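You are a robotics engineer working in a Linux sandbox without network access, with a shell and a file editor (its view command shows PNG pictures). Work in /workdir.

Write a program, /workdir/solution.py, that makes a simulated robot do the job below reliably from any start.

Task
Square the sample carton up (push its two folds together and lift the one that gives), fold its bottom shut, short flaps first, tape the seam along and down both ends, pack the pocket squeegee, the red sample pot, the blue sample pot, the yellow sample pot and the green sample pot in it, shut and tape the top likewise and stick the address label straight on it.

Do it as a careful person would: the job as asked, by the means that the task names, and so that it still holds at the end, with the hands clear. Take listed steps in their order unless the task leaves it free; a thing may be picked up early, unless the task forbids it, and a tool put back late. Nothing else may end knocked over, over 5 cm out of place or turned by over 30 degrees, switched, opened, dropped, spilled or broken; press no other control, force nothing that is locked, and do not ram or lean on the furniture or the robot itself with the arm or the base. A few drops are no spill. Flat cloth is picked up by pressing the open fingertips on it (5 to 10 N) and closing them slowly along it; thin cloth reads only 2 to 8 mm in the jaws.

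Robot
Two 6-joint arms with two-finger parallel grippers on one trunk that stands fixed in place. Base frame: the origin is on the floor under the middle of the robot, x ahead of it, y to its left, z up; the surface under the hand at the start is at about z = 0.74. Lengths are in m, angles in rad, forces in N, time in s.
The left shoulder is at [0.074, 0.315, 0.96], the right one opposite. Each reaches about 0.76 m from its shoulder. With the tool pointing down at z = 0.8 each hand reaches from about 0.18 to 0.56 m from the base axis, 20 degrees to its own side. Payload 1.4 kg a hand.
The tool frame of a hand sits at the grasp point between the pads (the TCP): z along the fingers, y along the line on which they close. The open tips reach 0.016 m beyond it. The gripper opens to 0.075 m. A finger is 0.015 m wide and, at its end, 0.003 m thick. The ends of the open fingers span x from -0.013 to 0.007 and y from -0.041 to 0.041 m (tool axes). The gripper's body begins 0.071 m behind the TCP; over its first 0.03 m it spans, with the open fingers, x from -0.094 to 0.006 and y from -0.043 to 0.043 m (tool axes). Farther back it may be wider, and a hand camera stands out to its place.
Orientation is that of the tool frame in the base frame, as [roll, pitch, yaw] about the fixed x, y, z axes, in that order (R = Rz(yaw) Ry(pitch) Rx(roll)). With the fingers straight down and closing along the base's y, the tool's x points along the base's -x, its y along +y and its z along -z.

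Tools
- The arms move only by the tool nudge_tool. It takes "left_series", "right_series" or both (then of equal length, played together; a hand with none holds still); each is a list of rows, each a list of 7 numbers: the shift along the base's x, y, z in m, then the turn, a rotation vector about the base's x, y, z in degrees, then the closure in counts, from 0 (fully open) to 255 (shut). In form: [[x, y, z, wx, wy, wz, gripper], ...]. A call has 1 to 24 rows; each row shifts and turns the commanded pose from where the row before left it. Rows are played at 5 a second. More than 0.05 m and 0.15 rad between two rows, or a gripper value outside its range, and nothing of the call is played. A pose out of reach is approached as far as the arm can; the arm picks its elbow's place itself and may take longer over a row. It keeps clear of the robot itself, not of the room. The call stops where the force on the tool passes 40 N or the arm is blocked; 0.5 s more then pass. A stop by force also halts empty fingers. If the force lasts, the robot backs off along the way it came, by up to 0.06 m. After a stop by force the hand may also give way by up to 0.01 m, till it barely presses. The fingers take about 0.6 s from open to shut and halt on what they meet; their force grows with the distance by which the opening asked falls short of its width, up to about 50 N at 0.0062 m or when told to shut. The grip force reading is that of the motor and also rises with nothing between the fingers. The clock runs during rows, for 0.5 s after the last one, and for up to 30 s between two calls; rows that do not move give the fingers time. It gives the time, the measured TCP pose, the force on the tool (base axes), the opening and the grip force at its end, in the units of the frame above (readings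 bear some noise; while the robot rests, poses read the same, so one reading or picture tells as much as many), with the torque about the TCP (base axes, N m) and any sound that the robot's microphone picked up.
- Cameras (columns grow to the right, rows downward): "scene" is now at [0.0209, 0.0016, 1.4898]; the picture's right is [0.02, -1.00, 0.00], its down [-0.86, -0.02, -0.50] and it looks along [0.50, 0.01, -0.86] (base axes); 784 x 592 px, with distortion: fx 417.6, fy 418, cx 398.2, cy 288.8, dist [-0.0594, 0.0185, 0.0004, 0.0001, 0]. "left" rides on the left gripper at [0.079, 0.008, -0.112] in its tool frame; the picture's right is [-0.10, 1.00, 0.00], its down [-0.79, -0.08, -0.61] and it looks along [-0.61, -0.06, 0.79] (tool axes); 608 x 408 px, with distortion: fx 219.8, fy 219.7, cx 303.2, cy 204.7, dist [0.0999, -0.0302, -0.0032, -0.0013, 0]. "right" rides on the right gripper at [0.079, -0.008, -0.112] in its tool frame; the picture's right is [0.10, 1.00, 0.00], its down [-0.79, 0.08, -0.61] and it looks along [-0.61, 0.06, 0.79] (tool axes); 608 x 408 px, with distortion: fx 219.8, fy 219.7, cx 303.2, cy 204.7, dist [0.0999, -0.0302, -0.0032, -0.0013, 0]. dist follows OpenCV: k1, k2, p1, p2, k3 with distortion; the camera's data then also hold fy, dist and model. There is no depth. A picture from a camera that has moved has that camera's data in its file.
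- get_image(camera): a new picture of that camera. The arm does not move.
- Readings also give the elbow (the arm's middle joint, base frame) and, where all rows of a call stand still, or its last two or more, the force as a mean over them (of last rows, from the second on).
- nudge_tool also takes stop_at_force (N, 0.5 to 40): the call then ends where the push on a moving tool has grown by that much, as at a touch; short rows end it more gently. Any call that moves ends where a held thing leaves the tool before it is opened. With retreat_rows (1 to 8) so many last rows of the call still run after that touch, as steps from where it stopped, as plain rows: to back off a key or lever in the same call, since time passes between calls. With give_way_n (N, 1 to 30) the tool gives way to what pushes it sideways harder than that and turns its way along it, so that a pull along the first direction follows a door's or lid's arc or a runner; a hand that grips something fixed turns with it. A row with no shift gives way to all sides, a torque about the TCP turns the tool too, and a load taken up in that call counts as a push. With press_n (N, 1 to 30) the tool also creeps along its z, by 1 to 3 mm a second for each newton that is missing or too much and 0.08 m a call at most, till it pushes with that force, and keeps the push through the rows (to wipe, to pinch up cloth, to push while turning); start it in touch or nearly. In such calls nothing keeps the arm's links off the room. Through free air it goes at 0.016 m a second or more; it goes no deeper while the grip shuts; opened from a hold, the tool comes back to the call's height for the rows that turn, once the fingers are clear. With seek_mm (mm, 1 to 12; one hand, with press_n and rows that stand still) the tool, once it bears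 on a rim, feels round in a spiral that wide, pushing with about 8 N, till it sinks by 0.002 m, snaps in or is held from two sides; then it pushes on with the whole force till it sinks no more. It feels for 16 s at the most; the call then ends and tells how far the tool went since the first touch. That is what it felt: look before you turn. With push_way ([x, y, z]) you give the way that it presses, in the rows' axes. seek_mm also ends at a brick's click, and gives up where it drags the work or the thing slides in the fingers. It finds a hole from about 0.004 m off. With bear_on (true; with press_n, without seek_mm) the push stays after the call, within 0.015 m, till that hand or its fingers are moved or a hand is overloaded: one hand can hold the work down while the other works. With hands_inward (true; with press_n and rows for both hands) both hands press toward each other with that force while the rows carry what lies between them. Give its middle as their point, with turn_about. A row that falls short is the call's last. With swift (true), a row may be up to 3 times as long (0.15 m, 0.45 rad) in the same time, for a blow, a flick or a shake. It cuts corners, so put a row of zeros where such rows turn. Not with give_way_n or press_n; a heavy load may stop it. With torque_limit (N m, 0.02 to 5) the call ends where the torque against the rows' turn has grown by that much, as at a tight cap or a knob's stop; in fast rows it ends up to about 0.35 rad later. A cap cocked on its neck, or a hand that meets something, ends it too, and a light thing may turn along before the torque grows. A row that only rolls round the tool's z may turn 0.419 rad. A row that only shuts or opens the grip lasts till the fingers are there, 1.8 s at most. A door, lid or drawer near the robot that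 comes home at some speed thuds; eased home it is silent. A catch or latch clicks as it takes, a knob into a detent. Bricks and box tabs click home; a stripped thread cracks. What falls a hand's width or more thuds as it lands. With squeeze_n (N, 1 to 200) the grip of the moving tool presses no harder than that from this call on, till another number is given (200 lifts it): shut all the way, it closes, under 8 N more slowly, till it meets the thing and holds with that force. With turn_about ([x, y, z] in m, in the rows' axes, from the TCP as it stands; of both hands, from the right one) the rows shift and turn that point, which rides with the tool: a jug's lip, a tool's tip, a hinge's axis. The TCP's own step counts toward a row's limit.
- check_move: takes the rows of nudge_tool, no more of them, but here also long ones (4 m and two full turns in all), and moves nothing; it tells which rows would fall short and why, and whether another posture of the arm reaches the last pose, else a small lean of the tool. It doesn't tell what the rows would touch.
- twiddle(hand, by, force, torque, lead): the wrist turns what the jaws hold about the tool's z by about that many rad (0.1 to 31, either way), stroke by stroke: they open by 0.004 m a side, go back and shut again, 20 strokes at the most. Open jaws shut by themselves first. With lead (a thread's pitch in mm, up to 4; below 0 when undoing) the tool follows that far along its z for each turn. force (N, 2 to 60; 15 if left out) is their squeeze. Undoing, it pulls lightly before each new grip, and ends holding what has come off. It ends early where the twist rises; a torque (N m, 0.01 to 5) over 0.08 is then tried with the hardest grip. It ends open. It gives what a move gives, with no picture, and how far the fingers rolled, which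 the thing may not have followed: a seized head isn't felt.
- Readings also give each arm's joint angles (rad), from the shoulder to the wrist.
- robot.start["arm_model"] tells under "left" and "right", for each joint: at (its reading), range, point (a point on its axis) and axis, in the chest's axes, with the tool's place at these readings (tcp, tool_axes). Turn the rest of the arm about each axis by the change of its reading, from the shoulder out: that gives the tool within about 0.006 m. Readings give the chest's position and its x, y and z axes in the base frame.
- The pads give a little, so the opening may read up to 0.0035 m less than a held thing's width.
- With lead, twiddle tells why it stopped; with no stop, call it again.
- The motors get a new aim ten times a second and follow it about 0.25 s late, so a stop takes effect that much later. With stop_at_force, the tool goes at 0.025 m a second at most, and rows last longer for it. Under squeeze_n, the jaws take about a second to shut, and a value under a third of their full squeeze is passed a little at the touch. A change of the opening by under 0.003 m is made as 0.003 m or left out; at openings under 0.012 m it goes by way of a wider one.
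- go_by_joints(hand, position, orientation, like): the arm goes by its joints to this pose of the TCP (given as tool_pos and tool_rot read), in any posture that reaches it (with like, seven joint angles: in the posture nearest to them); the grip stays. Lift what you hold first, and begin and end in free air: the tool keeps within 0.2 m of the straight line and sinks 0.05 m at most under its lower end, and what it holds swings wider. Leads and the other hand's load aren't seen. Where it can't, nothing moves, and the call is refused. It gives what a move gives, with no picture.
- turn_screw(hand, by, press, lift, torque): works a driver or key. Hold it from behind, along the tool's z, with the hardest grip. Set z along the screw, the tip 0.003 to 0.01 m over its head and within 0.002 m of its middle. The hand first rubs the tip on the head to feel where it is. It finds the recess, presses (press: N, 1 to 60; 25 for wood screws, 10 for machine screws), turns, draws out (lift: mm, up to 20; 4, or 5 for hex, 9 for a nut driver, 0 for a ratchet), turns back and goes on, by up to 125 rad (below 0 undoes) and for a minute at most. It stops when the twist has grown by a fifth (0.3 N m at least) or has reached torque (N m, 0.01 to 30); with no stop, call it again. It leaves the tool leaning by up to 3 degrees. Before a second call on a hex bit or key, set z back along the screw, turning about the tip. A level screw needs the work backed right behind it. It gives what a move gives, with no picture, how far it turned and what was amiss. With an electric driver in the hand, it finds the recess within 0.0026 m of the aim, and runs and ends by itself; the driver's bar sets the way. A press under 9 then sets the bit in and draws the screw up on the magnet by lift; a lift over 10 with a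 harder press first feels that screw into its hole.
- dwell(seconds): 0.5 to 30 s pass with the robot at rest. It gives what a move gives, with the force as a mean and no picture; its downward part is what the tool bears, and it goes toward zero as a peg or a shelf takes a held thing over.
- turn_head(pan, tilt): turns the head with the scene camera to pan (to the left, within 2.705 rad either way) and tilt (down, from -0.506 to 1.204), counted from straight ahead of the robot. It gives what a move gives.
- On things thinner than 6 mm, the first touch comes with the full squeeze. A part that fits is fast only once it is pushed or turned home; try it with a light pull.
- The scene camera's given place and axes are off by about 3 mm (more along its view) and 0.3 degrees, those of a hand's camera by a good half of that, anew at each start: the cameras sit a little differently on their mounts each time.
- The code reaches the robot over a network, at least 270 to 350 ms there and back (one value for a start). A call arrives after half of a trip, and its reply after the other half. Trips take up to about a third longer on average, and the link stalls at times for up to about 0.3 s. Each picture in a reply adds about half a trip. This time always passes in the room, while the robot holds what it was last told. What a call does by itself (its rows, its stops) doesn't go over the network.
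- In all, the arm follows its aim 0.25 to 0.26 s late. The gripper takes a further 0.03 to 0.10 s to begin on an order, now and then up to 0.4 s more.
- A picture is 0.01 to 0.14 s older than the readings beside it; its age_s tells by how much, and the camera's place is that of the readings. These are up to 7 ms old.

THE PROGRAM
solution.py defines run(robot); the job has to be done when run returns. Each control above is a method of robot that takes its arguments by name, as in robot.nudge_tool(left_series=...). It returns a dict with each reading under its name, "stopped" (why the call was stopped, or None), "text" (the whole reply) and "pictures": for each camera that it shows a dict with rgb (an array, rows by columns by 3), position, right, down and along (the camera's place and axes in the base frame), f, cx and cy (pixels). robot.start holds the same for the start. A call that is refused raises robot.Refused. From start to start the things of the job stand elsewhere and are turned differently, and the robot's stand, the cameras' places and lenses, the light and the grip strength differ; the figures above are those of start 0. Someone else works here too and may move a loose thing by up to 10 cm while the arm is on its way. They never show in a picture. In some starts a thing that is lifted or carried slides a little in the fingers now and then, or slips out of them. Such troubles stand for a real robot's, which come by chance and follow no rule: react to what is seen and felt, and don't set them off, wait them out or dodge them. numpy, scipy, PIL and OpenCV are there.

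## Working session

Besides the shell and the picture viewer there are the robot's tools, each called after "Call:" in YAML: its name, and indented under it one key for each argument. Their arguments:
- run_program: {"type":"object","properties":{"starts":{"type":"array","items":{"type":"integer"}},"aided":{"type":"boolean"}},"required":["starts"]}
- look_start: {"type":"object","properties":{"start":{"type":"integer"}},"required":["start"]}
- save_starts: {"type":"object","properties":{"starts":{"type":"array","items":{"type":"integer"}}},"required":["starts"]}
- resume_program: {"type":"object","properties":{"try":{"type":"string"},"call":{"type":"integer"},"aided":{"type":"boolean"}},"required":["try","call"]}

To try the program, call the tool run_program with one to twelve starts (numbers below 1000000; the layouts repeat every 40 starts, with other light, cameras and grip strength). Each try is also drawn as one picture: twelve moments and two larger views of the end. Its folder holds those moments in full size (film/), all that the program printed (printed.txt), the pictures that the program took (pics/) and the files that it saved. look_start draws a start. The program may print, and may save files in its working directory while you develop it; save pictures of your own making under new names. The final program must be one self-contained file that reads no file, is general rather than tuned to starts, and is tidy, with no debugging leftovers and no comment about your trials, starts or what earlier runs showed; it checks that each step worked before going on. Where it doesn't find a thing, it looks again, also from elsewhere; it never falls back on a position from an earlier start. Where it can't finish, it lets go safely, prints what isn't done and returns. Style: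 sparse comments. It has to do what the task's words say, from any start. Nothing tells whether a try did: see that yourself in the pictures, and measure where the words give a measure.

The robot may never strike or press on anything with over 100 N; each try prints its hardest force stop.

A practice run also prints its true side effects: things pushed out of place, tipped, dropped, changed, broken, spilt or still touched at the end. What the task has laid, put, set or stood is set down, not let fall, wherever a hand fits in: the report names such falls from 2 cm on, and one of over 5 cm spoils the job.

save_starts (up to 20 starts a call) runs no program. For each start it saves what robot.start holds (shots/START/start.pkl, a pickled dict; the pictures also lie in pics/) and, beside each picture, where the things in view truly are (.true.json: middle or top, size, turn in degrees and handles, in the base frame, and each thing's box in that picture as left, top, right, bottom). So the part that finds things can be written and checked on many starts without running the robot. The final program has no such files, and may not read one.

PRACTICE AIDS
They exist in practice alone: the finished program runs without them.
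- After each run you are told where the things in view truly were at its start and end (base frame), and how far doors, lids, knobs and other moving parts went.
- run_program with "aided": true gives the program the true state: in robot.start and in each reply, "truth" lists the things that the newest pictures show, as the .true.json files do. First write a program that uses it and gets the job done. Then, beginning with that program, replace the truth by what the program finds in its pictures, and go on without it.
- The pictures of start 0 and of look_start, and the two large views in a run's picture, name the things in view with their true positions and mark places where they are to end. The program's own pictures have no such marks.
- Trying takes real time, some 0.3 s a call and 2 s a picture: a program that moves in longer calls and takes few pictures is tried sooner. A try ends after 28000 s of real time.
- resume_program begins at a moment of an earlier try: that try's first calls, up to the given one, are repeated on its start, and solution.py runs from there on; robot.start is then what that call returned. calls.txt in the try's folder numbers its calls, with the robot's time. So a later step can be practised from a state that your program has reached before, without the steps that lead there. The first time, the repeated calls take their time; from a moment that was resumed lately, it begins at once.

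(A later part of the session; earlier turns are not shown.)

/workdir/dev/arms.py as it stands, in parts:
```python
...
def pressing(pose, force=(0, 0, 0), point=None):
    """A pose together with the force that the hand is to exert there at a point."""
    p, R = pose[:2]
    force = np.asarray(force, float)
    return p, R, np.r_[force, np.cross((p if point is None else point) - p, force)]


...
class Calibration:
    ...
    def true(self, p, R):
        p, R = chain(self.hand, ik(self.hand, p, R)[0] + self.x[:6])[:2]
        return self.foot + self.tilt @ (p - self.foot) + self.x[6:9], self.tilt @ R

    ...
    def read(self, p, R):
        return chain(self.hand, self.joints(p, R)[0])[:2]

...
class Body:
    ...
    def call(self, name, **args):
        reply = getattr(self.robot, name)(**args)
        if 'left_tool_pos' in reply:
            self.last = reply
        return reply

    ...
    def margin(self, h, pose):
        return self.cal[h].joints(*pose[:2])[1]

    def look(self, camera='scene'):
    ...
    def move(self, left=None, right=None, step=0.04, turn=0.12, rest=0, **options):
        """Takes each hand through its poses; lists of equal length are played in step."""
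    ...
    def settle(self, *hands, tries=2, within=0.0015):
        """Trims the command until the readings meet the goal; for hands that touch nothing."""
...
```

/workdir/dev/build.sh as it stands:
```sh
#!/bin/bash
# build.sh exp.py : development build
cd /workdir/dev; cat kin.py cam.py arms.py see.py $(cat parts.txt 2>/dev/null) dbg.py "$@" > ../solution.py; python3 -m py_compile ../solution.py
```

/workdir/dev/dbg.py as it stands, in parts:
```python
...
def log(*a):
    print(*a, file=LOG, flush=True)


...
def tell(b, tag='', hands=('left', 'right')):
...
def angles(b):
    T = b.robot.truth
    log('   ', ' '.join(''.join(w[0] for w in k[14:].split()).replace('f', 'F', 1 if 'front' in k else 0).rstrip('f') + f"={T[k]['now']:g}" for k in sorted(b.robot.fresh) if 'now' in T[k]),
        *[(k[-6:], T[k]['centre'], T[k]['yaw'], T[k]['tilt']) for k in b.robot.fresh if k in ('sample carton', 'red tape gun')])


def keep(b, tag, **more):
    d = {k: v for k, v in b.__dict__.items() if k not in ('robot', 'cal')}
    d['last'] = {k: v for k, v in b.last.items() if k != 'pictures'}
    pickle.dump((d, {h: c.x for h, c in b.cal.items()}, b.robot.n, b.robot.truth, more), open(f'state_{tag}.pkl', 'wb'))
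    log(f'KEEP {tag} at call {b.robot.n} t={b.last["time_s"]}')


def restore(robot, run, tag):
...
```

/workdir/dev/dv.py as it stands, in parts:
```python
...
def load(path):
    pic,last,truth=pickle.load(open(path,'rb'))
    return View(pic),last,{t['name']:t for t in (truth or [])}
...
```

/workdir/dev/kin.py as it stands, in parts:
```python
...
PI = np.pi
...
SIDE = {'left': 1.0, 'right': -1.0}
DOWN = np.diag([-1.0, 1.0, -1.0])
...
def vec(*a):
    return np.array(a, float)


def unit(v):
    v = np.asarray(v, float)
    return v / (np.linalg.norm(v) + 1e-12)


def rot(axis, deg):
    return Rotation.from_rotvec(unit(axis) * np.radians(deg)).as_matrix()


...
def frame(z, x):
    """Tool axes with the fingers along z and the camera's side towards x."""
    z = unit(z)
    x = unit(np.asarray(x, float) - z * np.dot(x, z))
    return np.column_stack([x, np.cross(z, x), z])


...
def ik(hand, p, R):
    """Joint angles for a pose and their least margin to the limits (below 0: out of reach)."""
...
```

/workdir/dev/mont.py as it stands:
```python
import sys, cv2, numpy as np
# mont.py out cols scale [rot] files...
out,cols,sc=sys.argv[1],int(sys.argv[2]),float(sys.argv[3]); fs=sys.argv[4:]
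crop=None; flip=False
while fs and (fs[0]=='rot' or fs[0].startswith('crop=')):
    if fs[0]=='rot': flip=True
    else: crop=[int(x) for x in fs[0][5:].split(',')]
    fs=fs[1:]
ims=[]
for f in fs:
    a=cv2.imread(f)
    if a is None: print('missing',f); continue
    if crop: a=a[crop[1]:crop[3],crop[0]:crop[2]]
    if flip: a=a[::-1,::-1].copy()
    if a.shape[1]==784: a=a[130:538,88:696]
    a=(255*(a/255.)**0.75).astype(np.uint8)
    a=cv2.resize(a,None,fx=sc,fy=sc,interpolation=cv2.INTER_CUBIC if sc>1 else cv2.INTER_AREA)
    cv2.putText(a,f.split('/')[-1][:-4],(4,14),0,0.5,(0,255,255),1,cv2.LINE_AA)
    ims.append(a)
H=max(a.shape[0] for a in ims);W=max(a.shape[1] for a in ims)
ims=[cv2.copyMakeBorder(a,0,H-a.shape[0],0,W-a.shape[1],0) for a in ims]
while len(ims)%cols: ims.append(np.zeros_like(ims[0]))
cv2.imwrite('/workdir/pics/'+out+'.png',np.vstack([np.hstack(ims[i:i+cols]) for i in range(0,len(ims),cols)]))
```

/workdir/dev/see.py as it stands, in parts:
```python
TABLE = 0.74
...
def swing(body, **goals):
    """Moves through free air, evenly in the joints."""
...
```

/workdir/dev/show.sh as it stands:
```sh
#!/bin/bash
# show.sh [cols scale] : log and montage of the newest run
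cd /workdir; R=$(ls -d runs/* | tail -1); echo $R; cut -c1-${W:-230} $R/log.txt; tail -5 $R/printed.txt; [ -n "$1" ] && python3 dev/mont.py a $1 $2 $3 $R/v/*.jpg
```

```bash
cd /workdir
cd dev; cat > e14.py <<'E'


def run(robot):
    b, m = restore(robot, '019_start16', 'sq')
    c0, B0 = vec(0.334, -0.146, TABLE + 0.078), rot(Z, -91)
    be = np.radians(48)
    local = {}
    for h in SIDE:
        local[h] = rot(X, 57) @ frame(SIDE[h] * X * np.cos(be) - Z * np.sin(be), -Y)
    def hands(c, B, f=0.0, gap=0.0):
        out = {}
        for h in SIDE:
            n = -SIDE[h] * B[:, 0]; R = B @ local[h]; q = c + (0.105 + gap) * n
            out[h] = pressing((q - R @ vec(-0.003, 0, 0.019), R), -f * n, q)
        return out
    def go(steps, **kw):
        H = [hands(*s) for s in steps]
        log('margins', [round(float(min(b.margin(h, k[h]) for k in H)), 2) for h in SIDE])
        return b.move(left=[k['left'] for k in H], right=[k['right'] for k in H], **kw)
    swing(b, **hands(c0 + 0.12 * Z, B0, 0, 0.035))
    go([(c0, B0, 0, 0.025)]); b.settle('left', 'right'); tell(b, 'beside'); b.look(); angles(b)
    go([(c0, B0, 0, 0), (c0, B0, 6, 0)], step=0.008, rest=2); tell(b, 'clamped')
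    c1 = vec(0.40, -0.08, TABLE + 0.15)
    ca = c0 + 0.07 * Z + 0.03 * X
    go([(c0 + 0.03 * Z, B0, 6), (ca, B0, 6)], step=0.02); tell(b, 'lifted'); b.look(); angles(b)
    go([(ca + (c1 - ca) * s + 0.04 * np.sin(PI * s) * Z, rot(Y, 90 * s) @ B0, 6) for s in np.linspace(0.1, 1, 10)], step=0.02, turn=0.09); tell(b, 'turned'); b.look(); angles(b)
    B1 = rot(Y, 90) @ B0; c2 = vec(0.40, -0.08, TABLE + 0.122)
    go([(c2, B1, 6)], step=0.01, rest=2); tell(b, 'down'); b.look(); angles(b)
    go([(c2, B1, 0, 0.0), (c2, B1, 0, 0.03)], step=0.008); 
    go([(c2 + 0.05 * Z, rot(Y, 50) @ B0, 0, 0.08)]); tell(b, 'free'); b.look(); angles(b)
    keep(b, 'inv')
E
./build.sh e14.py
```

```text
(no output)
```

Call:
resume_program:
  try: "019_start16"
  call: 110
  aided: true

```text
start 16: the program ran to its end; ended at 275 s after 16 calls; force stops 0; side effects: none; picture: runs/026_start16/film.png
truly, at the start (base frame, m): sample carton middle [0.407, -0.03, 0.742], turned -85.0 degrees; pocket squeegee middle [0.456, 0.258, 0.755], turned 105.0 degrees; sample carton inside top [0.363, -0.034, 0.818], turned -85.0 degrees; red sample pot middle [0.387, 0.2, 0.765], turned 90.0 degrees; blue sample pot middle [0.37, 0.285, 0.765], turned 99.0 degrees; yellow sample pot middle [0.304, 0.183, 0.765], turned 108.0 degrees; green sample pot middle [0.287, 0.268, 0.765], turned 117.0 degrees; address label middle [0.483, -0.394, 0.815], turned -91.0 degrees; sample carton front bottom flap middle [0.319, -0.038, 0.742], turned to 0.0 degrees (shut 90.0, open 0.0); sample carton left bottom flap middle [0.32, -0.007, 0.748], turned to 0.0 degrees (shut 90.0, open 0.0); sample carton back bottom flap middle [0.331, -0.187, 0.751], turned to 0.0 degrees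 (shut 90.0, open 0.0); goods tray middle [0.379, 0.243, 0.746], turned 102.0 degrees; sample carton left wall middle [0.405, 0.0, 0.748], turned to 2.0 degrees (shut 90.0, open 0.0); sample carton back wall middle [0.419, -0.18, 0.751], turned to 178.0 degrees (shut 90.0, open 0.0); sample carton left top flap middle [0.49, 0.006, 0.748], turned to 0.0 degrees (shut 90.0, open 0.0); sample carton front top flap middle [0.496, -0.023, 0.742], turned to 0.0 degrees (shut 90.0, open 0.0)
truly, at the end (base frame, m): sample carton middle [0.332, -0.085, 0.866], turned -64.0 degrees; pocket squeegee middle [0.456, 0.258, 0.755], turned 105.0 degrees; sample carton inside top [0.401, -0.051, 0.911], turned -64.0 degrees; red sample pot middle [0.387, 0.2, 0.765], turned 90.0 degrees; blue sample pot middle [0.37, 0.285, 0.765], turned 99.0 degrees; yellow sample pot middle [0.304, 0.183, 0.765], turned 108.0 degrees; green sample pot middle [0.287, 0.268, 0.765], turned 117.0 degrees; address label middle [0.483, -0.394, 0.815], turned -91.0 degrees; sample carton right bottom flap middle [0.455, -0.178, 0.951], turned to -0.0 degrees (shut 90.0, open 0.0); sample carton left bottom flap middle [0.362, 0.015, 0.951], turned to 0.0 degrees (shut 90.0, open 0.0); sample carton left wall middle [0.362, 0.015, 0.866], turned to 65.8 degrees (shut 90.0, open 0.0); sample carton right wall middle [0.455, -0.178, 0.866], turned to 65.8 degrees (shut 90.0, open 0.0); sample carton left top flap middle [0.362, 0.014, 0.782], turned to 1.3 degrees (shut 90.0, open 0.0); sample carton right top flap middle [0.455, -0.178, 0.782], turned to -0.0 degrees (shut 90.0, open 0.0); sample carton front bottom flap middle [0.332, -0.085, 0.955], turned to 0.4 degrees (shut 90.0, open 0.0);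 sample carton back bottom flap middle [0.485, -0.078, 0.955], turned to 0.0 degrees (shut 90.0, open 0.0)
truly, parts that move: sample carton front bottom flap turns from 90 (shut) to 0 (open) degrees: 0 at the start, 0 to 0.4 on the way, 0.4 at the end; sample carton left bottom flap turns from 90 (shut) to 0 (open) degrees: 0 at the start, 0 to 0 on the way, 0 at the end; sample carton back bottom flap turns from 90 (shut) to 0 (open) degrees: 0 at the start, 0 to 0 on the way, 0 at the end; sample carton left wall turns from 90 (shut) to 0 (open) degrees: 2 at the start, 2 to 92.7 on the way, 65.8 at the end; sample carton back wall turns from 90 (shut) to 0 (open) degrees: 178 at the start, 87.3 to 178 on the way, 114.2 at the end; sample carton left top flap turns from 90 (shut) to 0 (open) degrees: 0 at the start, 0 to 1.3 on the way, 1.3 at the end; sample carton front top flap turns from 90 (shut) to 0 (open) degrees: 0 at the start, 0 to 0 on the way, 0 at the end; sample carton back top flap turns from 90 (shut) to 0 (open) degrees: 0 at the start, -0.2 to 0 on the way, -0.2 at the end
```

```bash
/workdir/dev/show.sh 3 0.6
```

```text
runs/026_start16
margins [0.37, 0.26]
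#115 t=255.5 beside | l [324.  -3. 823.] lag [ 1. -0.  0.] [ 0.  -0.1 -0.3] F [-0.  0.  1.] w 0.0 | r [ 318. -288.  823.] lag [0. 1. 0.] [ 0.1 -0.  -0. ] F [-0. -2.  2.] w 0.0
    bb=0 bt=0 bw=87.3 Fb=0.4 lb=0 lt=1.3 lw=92.7 rb=-0 rt=-0 rw=92.7 ('carton', [0.334, -0.146, 0.742], -91.0, 0)
margins [0.42, 0.18]
#117 t=259.1 clamped | l [325. -28. 825.] lag [ 2. -0.  1.] [-0.3 -0.4  0.1] F [-1.  8.  1.] w 0.0 | r [ 318. -263.  824.] lag [-0.  0.  1.] [ 0.2 -0.5  0.4] F [-1. -7.  2.] w 0.0
margins [0.46, 0.21]
#118 t=261.1 lifted | l [349. -27. 884.] lag [ -4.   1. -10.] [1.1 1.2 0.1] F [-0.  5. -2.] w 0.0 | r [ 345. -261.  891.] lag [-4.  2. -2.] [0.5 0.4 0.2] F [ 1. -3. -3.] w 0.0
    bb=0 bt=0 bw=93.1 Fb=0.4 lb=0 lt=1.3 lw=86.9 rb=-0 rt=-0 rw=86.9 ('carton', [0.359, -0.142, 0.804], -91.0, 3)
margins [0.16, -0.17]
#120 t=266.7 turned | l [403.  31. 899.] lag [-2. -7. -3.] [ 0.4 -0.  -0.7] F [-6.  5. -1.] w 0.0 | r [ 445. -196.  876.] lag [ 40.   2. -30.] [  0.5 -14.8   0.2] F [-7. -2. -1.] w 0.0
    bb=0 bw=109.5 lb=0 lt=1.3 lw=70.5 rb=-0 rt=-0 rw=70.5 ('carton', [0.345, -0.08, 0.869], -71.0, 89)
margins [0.24, -0.09]
#122 t=269.1 down | l [406.  23. 881.] lag [  1. -15.   8.] [-2.1 -0.5 -0.3] F [0. 2. 2.] w 0.0 | r [ 430. -188.  868.] lag [25.  9. -9.] [ 1.9 -9.3 -0.8] F [ 3. -2.  1.] w 0.0
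    bb=0 bw=119.4 lb=0 lt=1.3 lw=60.6 rb=-0 rt=-0 rw=60.6 ('carton', [0.332, -0.079, 0.866], -62.0, 90)
margins [0.2, -0.15]
margins [0.81, 0.41]
#125 t=274.3 free | l [397. 116. 918.] lag [-0. -2. -5.] [ 0.5  0.7 -0. ] F [ 1. -1.  1.] w 0.0 | r [ 391. -275.  929.] lag [-2.  3.  0.] [-0.1  0.4  0.3] F [ 7. -3. -0.] w 0.0
    bb=0 Fb=0.4 lb=0 lt=1.3 lw=65.8 rb=-0 rt=-0 rw=65.8 ('carton', [0.332, -0.085, 0.866], -64.0, 90)
KEEP inv at call 126 t=274.3
```

View /workdir/pics/a.png

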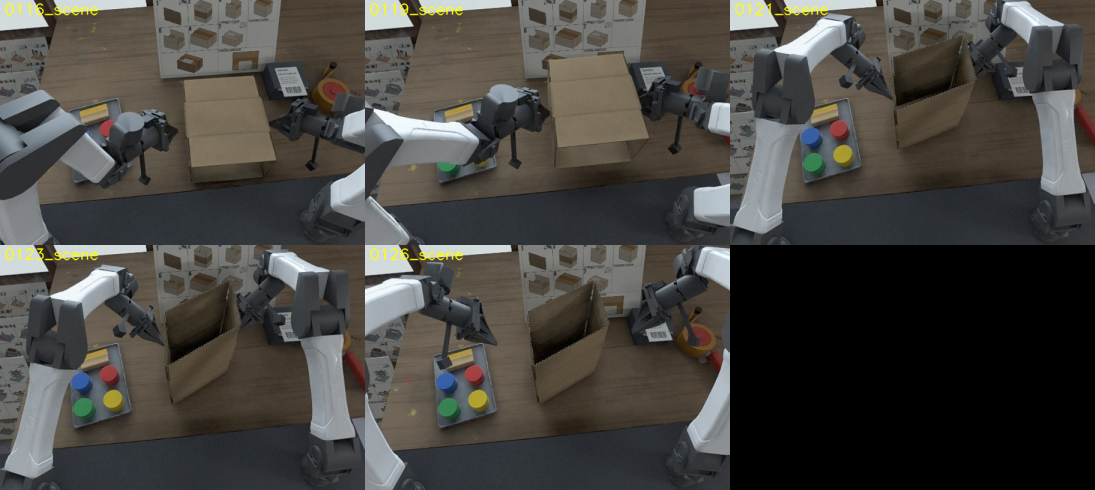

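```bash
cd /workdir/dev; cat >> dbg.py <<'E'


def stand_truth(b):
    """Middle, long axis and shear of the standing carton."""
    T = b.robot.truth
    f = [k for k in b.robot.fresh if k.startswith('sample carton')]
    pts = {k[14:].split()[0]: vec(*T[k]['pivot']) if 0 else vec(*T[k]['centre']) for k in f if k.endswith('wall')}
    if 'sample carton' in f: pts['front'] = vec(*T['sample carton']['centre'])
    for k in f:
        if k.endswith('flap') and k.split()[2] not in pts: pts[k.split()[2]] = vec(*T[k]['pivot'])
    return pts
E
python3 - <<'E'
s=open('e14.py').read()
s=s.replace('rot(X, 57)','rot(X, 66)').replace('rot(Y, 90 * s)','rot(Y, 86 * s)').replace("B1 = rot(Y, 90) @ B0; c2 = vec(0.40, -0.08, TABLE + 0.122)","B1 = rot(Y, 86) @ B0; c2 = vec(0.39, -0.08, TABLE + 0.122)").replace("c1 = vec(0.40, -0.08, TABLE + 0.15)","c1 = vec(0.39, -0.08, TABLE + 0.145)")
s=s.replace("; b.look(); angles(b)\n    go([(c0, B0, 0, 0), (c0","\n    go([(c0, B0, 0, 0), (c0").replace("tell(b, 'lifted'); b.look(); angles(b)","").replace("tell(b, 'down'); b.look(); angles(b)","")
s+='''    P = stand_truth(b); log(P)
    c = 0.5 * (P['left'] + P['right']); c[2] = 0.913; u = unit((P['right'] - P['left']) * vec(1, 1, 0))
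    def tip(h, a, r=0.055, up=0.0):
        n = -SIDE[h] * u; t = np.radians(a); tilt = np.radians(np.interp(a, (0, 90, 125), (35, 30, 24)))
        R = frame(-n * np.sin(tilt) - Z * np.cos(tilt), np.cross(u, Z))
        r = np.interp(a, (60, 120), (r, 0.048))
        q = c + 0.103 * n + r * (Z * np.cos(t) - n * np.sin(t)) + 0.004 * (n * np.cos(t) + Z * np.sin(t)) + 0.015 * np.cross(u, Z) + up * Z
        return q - R @ vec(-0.003, 0, 0.016), R
    def fold(a0, a1, **kw):
        A = np.linspace(a0, a1, int(abs(a1 - a0) / 10) + 2)
        log('margins', [round(float(min(b.margin(h, tip(h, a)) for a in A)), 2) for h in SIDE])
        b.move(**{h: [tip(h, a) for a in A] for h in SIDE}, step=0.012, **kw)
    b.move(**{h: tip(h, -25) for h in SIDE}); b.settle('left', 'right')
    fold(-25, 45); tell(b, 'a45'); b.look(); angles(b)
    fold(45, 90); tell(b, 'a90'); b.look(); angles(b)
    fold(90, 20); b.look(); angles(b)
    fold(20, 130); tell(b, 'a130'); b.look(); angles(b)
    fold(130, 40); b.look(); angles(b)
    fold(40, 130); b.call('dwell', seconds=30); tell(b, 'a130')
    fold(130, 40); b.look(); angles(b)
    b.call('dwell', seconds=20); b.look(); angles(b)
    keep(b, 'short')
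'''
open('e14.py','w').write(s)
E
./build.sh e14.py
```

```text
(no output)
```

Call:
resume_program:
  try: "019_start16"
  call: 110
  aided: true

```text
start 16: the program ran to its end; ended at 352 s after 32 calls; force stops 0; side effects: parcel left bottom is still touched; parcel right bottom is still touched; picture: runs/027_start16/film.png
truly, at the start (base frame, m): sample carton middle [0.407, -0.03, 0.742], turned -85.0 degrees; pocket squeegee middle [0.456, 0.258, 0.755], turned 105.0 degrees; sample carton inside top [0.363, -0.034, 0.818], turned -85.0 degrees; red sample pot middle [0.387, 0.2, 0.765], turned 90.0 degrees; blue sample pot middle [0.37, 0.285, 0.765], turned 99.0 degrees; yellow sample pot middle [0.304, 0.183, 0.765], turned 108.0 degrees; green sample pot middle [0.287, 0.268, 0.765], turned 117.0 degrees; address label middle [0.483, -0.394, 0.815], turned -91.0 degrees; sample carton front bottom flap middle [0.319, -0.038, 0.742], turned to 0.0 degrees (shut 90.0, open 0.0); sample carton left bottom flap middle [0.32, -0.007, 0.748], turned to 0.0 degrees (shut 90.0, open 0.0); sample carton back bottom flap middle [0.331, -0.187, 0.751], turned to 0.0 degrees (shut 90.0, open 0.0); goods tray middle [0.379, 0.243, 0.746], turned 102.0 degrees; sample carton left wall middle [0.405, 0.0, 0.748], turned to 2.0 degrees (shut 90.0, open 0.0); sample carton back wall middle [0.419, -0.18, 0.751], turned to 178.0 degrees (shut 90.0, open 0.0); sample carton left top flap middle [0.49, 0.006, 0.748], turned to 0.0 degrees (shut 90.0, open 0.0); sample carton front top flap middle [0.496, -0.023, 0.742], turned to 0.0 degrees (shut 90.0, open 0.0)
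truly, at the end (base frame, m): sample carton middle [0.328, -0.078, 0.866], turned -88.0 degrees; pocket squeegee middle [0.456, 0.258, 0.755], turned 105.0 degrees; sample carton inside top [0.404, -0.075, 0.911], turned -88.0 degrees; red sample pot middle [0.387, 0.2, 0.765], turned 90.0 degrees; blue sample pot middle [0.37, 0.285, 0.765], turned 99.0 degrees; yellow sample pot middle [0.304, 0.183, 0.765], turned 108.0 degrees; green sample pot middle [0.287, 0.268, 0.765], turned 117.0 degrees; address label middle [0.483, -0.394, 0.815], turned -91.0 degrees; sample carton left bottom flap middle [0.401, 0.001, 0.94], turned to 45.7 degrees (shut 90.0, open 0.0); sample carton right bottom flap middle [0.408, -0.159, 0.941], turned to 43.3 degrees (shut 90.0, open 0.0); sample carton front bottom flap middle [0.328, -0.078, 0.955], turned to -0.2 degrees (shut 90.0, open 0.0); sample carton left wall middle [0.401, 0.029, 0.866], turned to 87.4 degrees (shut 90.0, open 0.0); sample carton right wall middle [0.408, -0.185, 0.866], turned to 87.4 degrees (shut 90.0, open 0.0); sample carton back bottom flap middle [0.482, -0.079, 0.955], turned to -1.5 degrees (shut 90.0, open 0.0); sample carton back wall middle [0.481, -0.079, 0.866], turned to 92.6 degrees (shut 90.0, open 0.0); sample carton left top flap middle [0.401, 0.028, 0.782], turned to 1.3 degrees (shut 90.0, open 0.0)
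truly, parts that move: sample carton front bottom flap turns from 90 (shut) to 0 (open) degrees: 0 at the start, -0.2 to 0.4 on the way, -0.2 at the end; sample carton left bottom flap turns from 90 (shut) to 0 (open) degrees: 0 at the start, 0 to 75.6 on the way, 45.7 at the end; sample carton back bottom flap turns from 90 (shut) to 0 (open) degrees: 0 at the start, -1.5 to 2.6 on the way, -1.5 at the end; sample carton left wall turns from 90 (shut) to 0 (open) degrees: 2 at the start, 2 to 92.7 on the way, 87.4 at the end; sample carton back wall turns from 90 (shut) to 0 (open) degrees: 178 at the start, 87.3 to 178 on the way, 92.6 at the end; sample carton left top flap turns from 90 (shut) to 0 (open) degrees: 0 at the start, 0 to 1.3 on the way, 1.3 at the end; sample carton front top flap turns from 90 (shut) to 0 (open) degrees: 0 at the start, 0 to 0 on the way, 0 at the end; sample carton back top flap turns from 90 (shut) to 0 (open) degrees: 0 at the start, 0 to 0 on the way, 0 at the end
```

```bash
/workdir/dev/show.sh 4 0.6
```

```text
runs/027_start16
margins [0.09, 0.15]
#115 t=255.8 beside | l [322.  -3. 819.] lag [-0. -0. -2.] [ 0.1  0.4 -0.2] F [-1.  1. -5.] w 0.0 | r [ 317. -288.  820.] lag [-0.  1. -1.] [ 0.3  0.2 -0.3] F [ 0. -0. -1.] w 0.0
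margins [0.16, 0.07]
#116 t=258.8 clamped | l [324. -29. 823.] lag [ 2. -1.  2.] [-0.2  0.1 -0. ] F [-1.  7.  2.] w 0.0 | r [ 320. -264.  820.] lag [ 2. -1. -1.] [ 0.4 -0.1  0. ] F [-0. -4. -1.] w 0.0
margins [0.32, 0.09]
margins [0.55, 0.17]
#118 t=265.6 turned | l [392.  36. 899.] lag [-0. -2.  2.] [ 0.3 -0.3 -0.1] F [-7.  6. -0.] w 0.0 | r [ 393. -198.  895.] lag [ 1. -1. -6.] [-0.3 -0.9 -0.2] F [-4. -5. -1.] w 0.0
    bb=0 bw=92.7 lb=0 lt=1.3 lw=87.3 rb=-0 rt=-0 rw=87.3 ('carton', [0.324, -0.078, 0.885], -89.0, 83)
margins [0.62, 0.24]
margins [0.57, 0.17]
margins [0.85, 0.6]
#122 t=272.3 free | l [385. 117. 922.] lag [-1. -1.  0.] [-0.1  0.9  0. ] F [ 6. -1. -0.] w 0.0 | r [ 381. -278.  922.] lag [-0. -0. -5.] [-0.3  0.7 -0.5] F [ 5. -2.  1.] w 0.0
    bb=0 Fb=0.4 lb=0 lt=1.3 lw=87.1 rb=-0 rt=-0 rw=87.1 ('carton', [0.328, -0.078, 0.866], -89.0, 90)
KEEP inv at call 123 t=272.3
{'right': array([ 0.407, -0.187,  0.866]), 'left': array([0.402, 0.027, 0.866]), 'front': array([ 0.328, -0.078,  0.866]), 'back': array([ 0.481, -0.082,  0.917])}
margins [0.59, 0.24]
#127 t=279.0 a45 | l [385.   7. 971.] lag [ 0. 12.  3.] [1.2 0.2 0.5] F [-2.  6.  3.] w 0.0 | r [ 390. -168.  969.] lag [  2. -12.   1.] [-2.  -0.5 -0.6] F [ 2. -4.  4.] w 0.0
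    bb=0 bw=92.8 Fb=0.4 lb=32 lw=87.2 rb=33 rt=-0 rw=87.2 ('carton', [0.329, -0.078, 0.866], -89.0, 90)
margins [0.62, 0.38]
#129 t=281.6 a90 | l [388. -15. 946.] lag [ 3.  5. 15.] [-0.7 -0.3  1. ] F [3. 2. 6.] w 0.0 | r [ 394. -150.  949.] lag [  6. -10.  18.] [ 0.1 -2.3 -1.1] F [ 4. -5. 10.] w 0.0
    bb=0.2 bw=92.8 Fb=-0.2 lb=69.4 lt=1.3 lw=87.2 rb=64.1 rw=87.2 ('carton', [0.333, -0.078, 0.866], -89.0, 90)
margins [0.59, 0.3]
    bb=-0.2 bw=92.6 Fb=-0.2 lb=35.3 lt=1.3 lw=87.4 rb=32.2 rw=87.4 ('carton', [0.329, -0.078, 0.866], -88.0, 90)
margins [0.59, 0.3]
#133 t=288.8 a130 | l [403. -18. 939.] lag [18. -7. 39.] [-4.9 -4.9  1.5] F [ 0.  4. 11.] w 0.0 | r [ 408. -143.  941.] lag [20.  7. 42.] [ 4.3 -6.  -1.6] F [-1. -4. 13.] w 0.0
    bb=2.3 bw=92.1 Fb=-0.2 lb=74.8 lt=1.3 lw=87.9 rb=72.8 rw=87.9 ('carton', [0.347, -0.078, 0.866], -89.0, 91)
margins [0.61, 0.36]
    bb=-1.5 bw=92 Fb=-0.2 lb=44.6 lt=1.3 lw=88 rb=43.8 rw=88 ('carton', [0.328, -0.078, 0.866], -89.0, 90)
margins [0.61, 0.36]
#138 t=326.9 a130 | l [405. -17. 938.] lag [20. -7. 38.] [-4.9 -5.2  1.7] F [0. 2. 9.] w 0.0 | r [ 410. -144.  939.] lag [22.  6. 39.] [ 4.5 -6.4 -1.6] F [ 1. -4. 14.] w 0.0
margins [0.61, 0.36]
    bb=-1.5 bw=92.6 Fb=-0.2 lb=45.7 lt=1.3 lw=87.4 rb=43.3 rw=87.4 ('carton', [0.328, -0.078, 0.866], -88.0, 90)
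    bb=-1.5 bw=92.6 Fb=-0.2 lb=45.7 lt=1.3 lw=87.4 rb=43.3 rw=87.4 ('carton', [0.328, -0.078, 0.866], -88.0, 90)
KEEP short at call 142 t=351.4
```

View /workdir/pics/a.png

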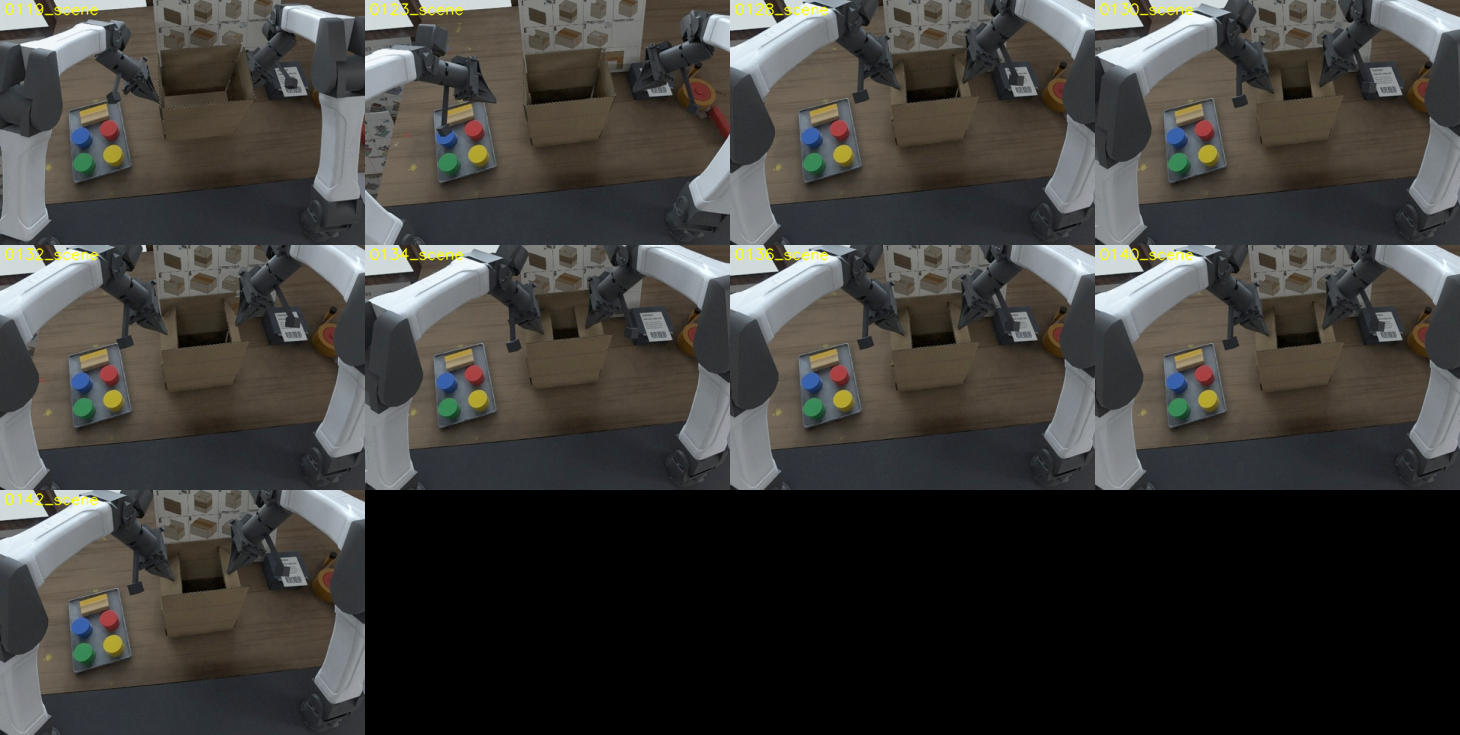

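```bash
cd /workdir
cd dev; cat > e16.py <<'E'


def run(robot):
    b, m = restore(robot, '027_start16', 'inv')
    c = vec(0.4045, -0.08, 0.913); u = rot(Z, -88.7) @ X
    def tip(h, a, M=0.0, r=0.062):
        n = -SIDE[h] * u; t = np.radians(a); tilt = np.radians(np.interp(a, (0, 90, 125), (35, 30, 24)))
        R = frame(-n * np.sin(tilt) - Z * np.cos(tilt), np.cross(u, Z))
        r = np.interp(a, (90, 130), (r, 0.052))
        out = n * np.cos(t) + Z * np.sin(t)
        q = c + 0.107 * n + r * (Z * np.cos(t) - n * np.sin(t)) + 0.003 * out + 0.005 * np.cross(u, Z)
        return pressing((q - R @ vec(-0.003, 0, 0.016), R), -M / r * out, q)
    def fold(a0, a1, M0, M1, **kw):
        n = int(abs(a1 - a0) / 10) + 2
        A = list(zip(np.linspace(a0, a1, n), np.linspace(M0, M1, n)))
        b.move(**{h: [tip(h, *a) for a in A] for h in SIDE}, step=0.012, **kw)
    b.move(**{h: tip(h, -25) for h in SIDE}); b.settle('left', 'right')
    fold(-25, 0, 0, 0)
    last = 0, 0.05
    for a, M in ((30, 0.2), (60, 0.35), (80, 0.45), (95, 0.55), (110, 0.65), (125, 0.75)):
        fold(last[0], a, last[1], M); last = a, M
        tell(b, f'a{a} M{M}'); b.look(); angles(b)
    keep(b, 'deep')
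    b.call('dwell', seconds=30); tell(b); b.look(); angles(b)
    fold(125, 80, 0.75, 0); fold(80, 30, 0, 0); b.look(); angles(b)
    b.call('dwell', seconds=20); b.look(); angles(b)
    keep(b, 'short')
E
./build.sh e16.py
```

```text
(no output)
```

Call:
resume_program:
  try: "027_start16"
  call: 123
  aided: true

```text
start 16: the program ran to its end; ended at 352 s after 23 calls; force stops 0; side effects: none; picture: runs/028_start16/film.png
truly, at the start (base frame, m): sample carton middle [0.407, -0.03, 0.742], turned -85.0 degrees; pocket squeegee middle [0.456, 0.258, 0.755], turned 105.0 degrees; sample carton inside top [0.363, -0.034, 0.818], turned -85.0 degrees; red sample pot middle [0.387, 0.2, 0.765], turned 90.0 degrees; blue sample pot middle [0.37, 0.285, 0.765], turned 99.0 degrees; yellow sample pot middle [0.304, 0.183, 0.765], turned 108.0 degrees; green sample pot middle [0.287, 0.268, 0.765], turned 117.0 degrees; address label middle [0.483, -0.394, 0.815], turned -91.0 degrees; sample carton front bottom flap middle [0.319, -0.038, 0.742], turned to 0.0 degrees (shut 90.0, open 0.0); sample carton left bottom flap middle [0.32, -0.007, 0.748], turned to 0.0 degrees (shut 90.0, open 0.0); sample carton back bottom flap middle [0.331, -0.187, 0.751], turned to 0.0 degrees (shut 90.0, open 0.0); goods tray middle [0.379, 0.243, 0.746], turned 102.0 degrees; sample carton left wall middle [0.405, 0.0, 0.748], turned to 2.0 degrees (shut 90.0, open 0.0); sample carton back wall middle [0.419, -0.18, 0.751], turned to 178.0 degrees (shut 90.0, open 0.0); sample carton left top flap middle [0.49, 0.006, 0.748], turned to 0.0 degrees (shut 90.0, open 0.0); sample carton front top flap middle [0.496, -0.023, 0.742], turned to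 0.0 degrees (shut 90.0, open 0.0)
truly, at the end (base frame, m): sample carton middle [0.341, -0.055, 0.866], turned -91.0 degrees; pocket squeegee middle [0.456, 0.258, 0.755], turned 105.0 degrees; sample carton inside top [0.418, -0.056, 0.911], turned -91.0 degrees; red sample pot middle [0.387, 0.2, 0.765], turned 90.0 degrees; blue sample pot middle [0.37, 0.285, 0.765], turned 99.0 degrees; yellow sample pot middle [0.304, 0.183, 0.765], turned 108.0 degrees; green sample pot middle [0.287, 0.268, 0.765], turned 117.0 degrees; address label middle [0.483, -0.394, 0.815], turned -91.0 degrees; sample carton right bottom flap middle [0.419, -0.135, 0.936], turned to 53.5 degrees (shut 90.0, open 0.0); sample carton left bottom flap middle [0.417, 0.01, 0.915], turned to 86.8 degrees (shut 90.0, open 0.0); sample carton front bottom flap middle [0.342, -0.055, 0.955], turned to 0.1 degrees (shut 90.0, open 0.0); sample carton right wall middle [0.417, -0.166, 0.866], turned to 87.5 degrees (shut 90.0, open 0.0); sample carton back bottom flap middle [0.496, -0.063, 0.955], turned to -1.5 degrees (shut 90.0, open 0.0); sample carton left wall middle [0.419, 0.048, 0.866], turned to 87.5 degrees (shut 90.0, open 0.0); sample carton back wall middle [0.495, -0.063, 0.866], turned to 92.5 degrees (shut 90.0, open 0.0); sample carton right top flap middle [0.416, -0.166, 0.781], turned to -0.5 degrees (shut 90.0, open 0.0)
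truly, parts that move: sample carton front bottom flap turns from 90 (shut) to 0 (open) degrees: 0 at the start, 0 to 0.4 on the way, 0.1 at the end; sample carton left bottom flap turns from 90 (shut) to 0 (open) degrees: 0 at the start, 0 to 144.9 on the way, 86.8 at the end; sample carton back bottom flap turns from 90 (shut) to 0 (open) degrees: 0 at the start, -6.7 to 1.6 on the way, -1.5 at the end; sample carton left wall turns from 90 (shut) to 0 (open) degrees: 2 at the start, 2 to 92.7 on the way, 87.5 at the end; sample carton back wall turns from 90 (shut) to 0 (open) degrees: 178 at the start, 87.3 to 178 on the way, 92.5 at the end; sample carton left top flap turns from 90 (shut) to 0 (open) degrees: 0 at the start, 0 to 1.6 on the way, 1.4 at the end; sample carton front top flap turns from 90 (shut) to 0 (open) degrees: 0 at the start, 0 to 0 on the way, 0 at the end; sample carton back top flap turns from 90 (shut) to 0 (open) degrees: 0 at the start, 0 to 0.2 on the way, 0.2 at the end
```

```bash
/workdir/dev/show.sh
```

```text
runs/028_start16
#128 t=280.0 a30 M0.2 | l [393.  10. 982.] lag [-2.  3.  0.] [ 0.3  0.1 -0.2] F [-6.  7.  0.] w 0.0 | r [ 400. -173.  981.] lag [ 1. -6. -0.] [-0.9 -0.3 -0. ] F [ 1. -6.  3.] w 0.0
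    bb=0 bw=92.9 Fb=0.4 lb=23.6 lw=87.1 rb=22.5 rt=-0 rw=87.1 ('carton', [0.328, -0.078, 0.866], -89.0, 90)
#130 t=282.4 a60 M0.35 | l [392. -18. 958.] lag [-3. -1. -3.] [ 0.1  0.2 -0.5] F [0. 2. 4.] w 0.0 | r [ 401. -147.  961.] lag [ 3. -4.  1.] [-0.6 -0.4 -0. ] F [ 2. -3.  7.] w 0.0
    bb=0.1 bw=92.9 Fb=0.2 lb=58.9 lt=1.3 lw=87.1 rb=54.6 rw=87.1 ('carton', [0.328, -0.078, 0.866], -89.0, 90)
#132 t=284.6 a80 M0.45 | l [400. -20. 952.] lag [ 5.  6. 11.] [ 0.1 -1.7  0.6] F [ 0.  3. 12.] w 0.0 | r [ 408. -145.  956.] lag [ 11. -10.  15.] [-0.5 -2.4 -1.3] F [ 1. -5. 13.] w 0.0
    bb=0.5 bw=92.7 Fb=0.1 lb=63.5 lt=1.3 lw=87.3 rb=59.2 rw=87.3 ('carton', [0.337, -0.078, 0.866], -89.0, 90)
#134 t=287.0 a95 M0.55 | l [416. -20. 938.] lag [21.  7. 13.] [-0.  -5.8  1.6] F [ 2.  2. 12.] w 0.0 | r [ 425. -145.  942.] lag [ 27. -11.  17.] [-0.1 -7.2 -1.6] F [ 0. -3. 16.] w 0.0
    bb=1.6 bw=92.2 Fb=0.1 lb=75.1 lt=1.3 lw=87.8 rb=70.5 rw=87.8 ('carton', [0.354, -0.079, 0.866], -89.0, 91)
#136 t=289.4 a110 M0.65 | l [420. -14. 928.] lag [25.  7. 18.] [ 0.1 -7.6  1. ] F [ 2. -1. 15.] w 0.0 | r [ 429. -151.  932.] lag [ 31. -11.  21.] [-1.  -9.1 -0.6] F [-5. -1. 19.] w 0.0
    bb=-0.4 bw=92.6 Fb=0.1 lb=84.3 lt=1.4 lw=87.4 rb=80.3 rw=87.4 ('carton', [0.357, -0.078, 0.868], -89.0, 92)
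#138 t=291.8 a125 M0.75 | l [407.   7. 889.] lag [ 12.  19. -11.] [ 4.  -2.9  1.6] F [-0. -2. 10.] w 0.0 | r [ 431. -161.  923.] lag [ 33. -13.  24.] [ -1.2 -10.    0.5] F [-2.  3. 21.] w 0.0
    bb=-6.5 bw=92.6 Fb=0.1 lb=144.8 lt=1.6 lw=87.4 rb=90.5 rw=87.4 ('carton', [0.355, -0.078, 0.866], -88.0, 92)
KEEP deep at call 139 t=291.8
#140 t=323.1  | l [407.   7. 889.] lag [ 12.  19. -11.] [ 4.  -2.8  1.6] F [ 2. -5.  9.] w 0.0 | r [ 431. -161.  923.] lag [ 33. -13.  23.] [ -1.2 -10.    0.5] F [-2.  2. 20.] w 0.0
    bb=-6.7 bw=92.6 Fb=0.1 lb=144.8 lt=1.6 lw=87.4 rb=90.7 rw=87.4 ('carton', [0.355, -0.078, 0.866], -88.0, 92)
    bb=-1.5 bw=92.5 Fb=0.1 lb=86.8 lw=87.5 rb=53.5 rt=-0.5 rw=87.5 ('carton', [0.341, -0.055, 0.866], -91.0, 90)
    bb=-1.5 bw=92.5 Fb=0.1 lb=86.8 lw=87.5 rb=53.5 rt=-0.5 rw=87.5 ('carton', [0.341, -0.055, 0.866], -91.0, 90)
KEEP short at call 146 t=351.4
```

```bash
cd /workdir
cd dev; cat > k3.py <<'E'
from dv import *
for s in range(40):
    T={}
    for f in glob.glob(f'/workdir/shots/{s}/pics/*.true.json'):
        T.update({t['name']:t for t in json.load(open(f))['things']})
    o=f'{s:2d} '
    for k in ('sample carton','goods tray','address label','red tape gun','leaflet'):
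        o+=(f"({T[k]['centre'][0]:.2f},{T[k]['centre'][1]:5.2f},{T[k]['yaw']:4.0f}) " if k in T else ' '*18)
    if 'red tape gun' in T:
        g=T['red tape gun']; G=rot(Z,g['yaw']); p=vec(*g['centre'])+G@vec(-0.06,-0.017,-0.004)
        for al in (0,15):
            R=G@rot(Y,-al)@DOWN@rot(Z,180); q,m=ik('right',p,R); o+=f' j6={np.degrees(q[5]):.0f} m={m:.2f}'
    print(o)
E
python3 k3.py
```

```text
 0 (0.38,-0.04,-111)                   (0.48,-0.40, -90)                                     
 1 (0.39, 0.08,-105) (0.42, 0.41,-147) (0.53,-0.30, -90) (0.40,-0.46,  22)                    j6=117 m=0.02 j6=111 m=0.12
 2 (0.34, 0.01,-101) (0.35, 0.33, 108) (0.45,-0.34, -94) (0.37,-0.50,   6)                    j6=127 m=-0.16 j6=121 m=-0.06
 3 (0.45,-0.05, -96)                   (0.63,-0.40, -90)                                     
 4 (0.41,-0.07,-123) (0.45, 0.21, 121) (0.53,-0.45, -90)                                     
 5 (0.49, 0.01, -81)                   (0.60,-0.33, -89)                                     
 6 (0.45,-0.03, -65)                   (0.59,-0.38, -94)                                     
 7 (0.49, 0.04, -79) (0.40, 0.34, 147) (0.58,-0.30, -90)                                     
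 8 (0.54,-0.14, -93) (0.50, 0.19,  13) (0.68,-0.45, -90)                                     
 9 (0.48,-0.06,-109)                   (0.59,-0.37,-100)                                     
10 (0.45, 0.03, -93)                   (0.63,-0.35, -90)                                     
11 (0.42,-0.07, -86) (0.38, 0.30, -31) (0.52,-0.38, -88)                                     
12 (0.35,-0.03, -81)                   (0.49,-0.40, -86)                                     
13                   (0.47, 0.20, -88) (0.43,-0.47,-110)                                     
14 (0.47,-0.15, -75) (0.49, 0.18,-129) (0.58,-0.49, -74) (0.48,-0.64,   7)                    j6=124 m=-0.10 j6=120 m=-0.04
15 (0.43,-0.10, -76) (0.36, 0.18,  14) (0.50,-0.42, -93)                                     
16 (0.41,-0.03, -85) (0.38, 0.24, 102) (0.48,-0.39, -91)                                     
17 (0.48, 0.08,-108)                   (0.63,-0.30, -90)                                     
18 (0.48,-0.08,-103)                   (0.58,-0.38, -92) (0.49,-0.56,   6)                    j6=133 m=-0.26 j6=129 m=-0.20
19 (0.35,-0.06,-110) (0.34, 0.23, 163) (0.48,-0.40, -90)                                     
20 (0.51, 0.09,-116)                   (0.63,-0.30, -90)                                     
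21 (0.42,-0.11, -61) (0.49, 0.20, 151) (0.53,-0.49, -81) (0.46,-0.65, -11)                    j6=141 m=-0.40 j6=139 m=-0.36
22 (0.52, 0.08, -82)                   (0.68,-0.35, -90)                                     
23 (0.35,-0.11, -79)                   (0.53,-0.45, -90)                                     
24 (0.42,-0.03,-105) (0.35, 0.31,  38) (0.49,-0.38, -86) (0.38,-0.55,  13)                    j6=114 m=0.07 j6=108 m=0.17
25 (0.37,-0.07, -92)                   (0.53,-0.45, -90)                                     
26                                     (0.63,-0.45, -90)                                     
27 (0.41, 0.07,-111)                   (0.53,-0.29, -86)                                     
28 (0.50,-0.07,-129)                   (0.58,-0.37,-106)                                     
29 (0.44,-0.15,-112)                   (0.52,-0.49, -80)                                     
30 (0.36,-0.07,-100) (0.43, 0.26,  71) (0.53,-0.35, -90) (0.41,-0.50,  17)                    j6=119 m=-0.02 j6=114 m=0.07
31 (0.37,-0.00, -89) (0.43, 0.32,  30) (0.49,-0.34, -97) (0.40,-0.51,  -1)                    j6=138 m=-0.34 j6=133 m=-0.26
32 (0.33, 0.00,-100)                   (0.48,-0.35, -90)                                     
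33 (0.34, 0.06, -62)                   (0.45,-0.27, -87)                                     
34 (0.44,-0.06, -72) (0.43, 0.27,  19) (0.59,-0.39, -81) (0.50,-0.57,   5)                    j6=134 m=-0.28 j6=131 m=-0.23
35 (0.48, 0.01, -89) (0.40, 0.28,  58) (0.53,-0.33, -84)                                     
36 (0.36,-0.09, -64)                   (0.50,-0.43, -83)                                     
37 (0.43,-0.08,-134) (0.49, 0.19,  88) (0.48,-0.48, -90)                                     
38 (0.39, 0.06, -90) (0.42, 0.37,  82) (0.53,-0.30, -90) (0.40,-0.43,  10)                    j6=136 m=-0.31 j6=130 m=-0.21
39 (0.47,-0.11, -61)                   (0.58,-0.44, -79)                                     
```

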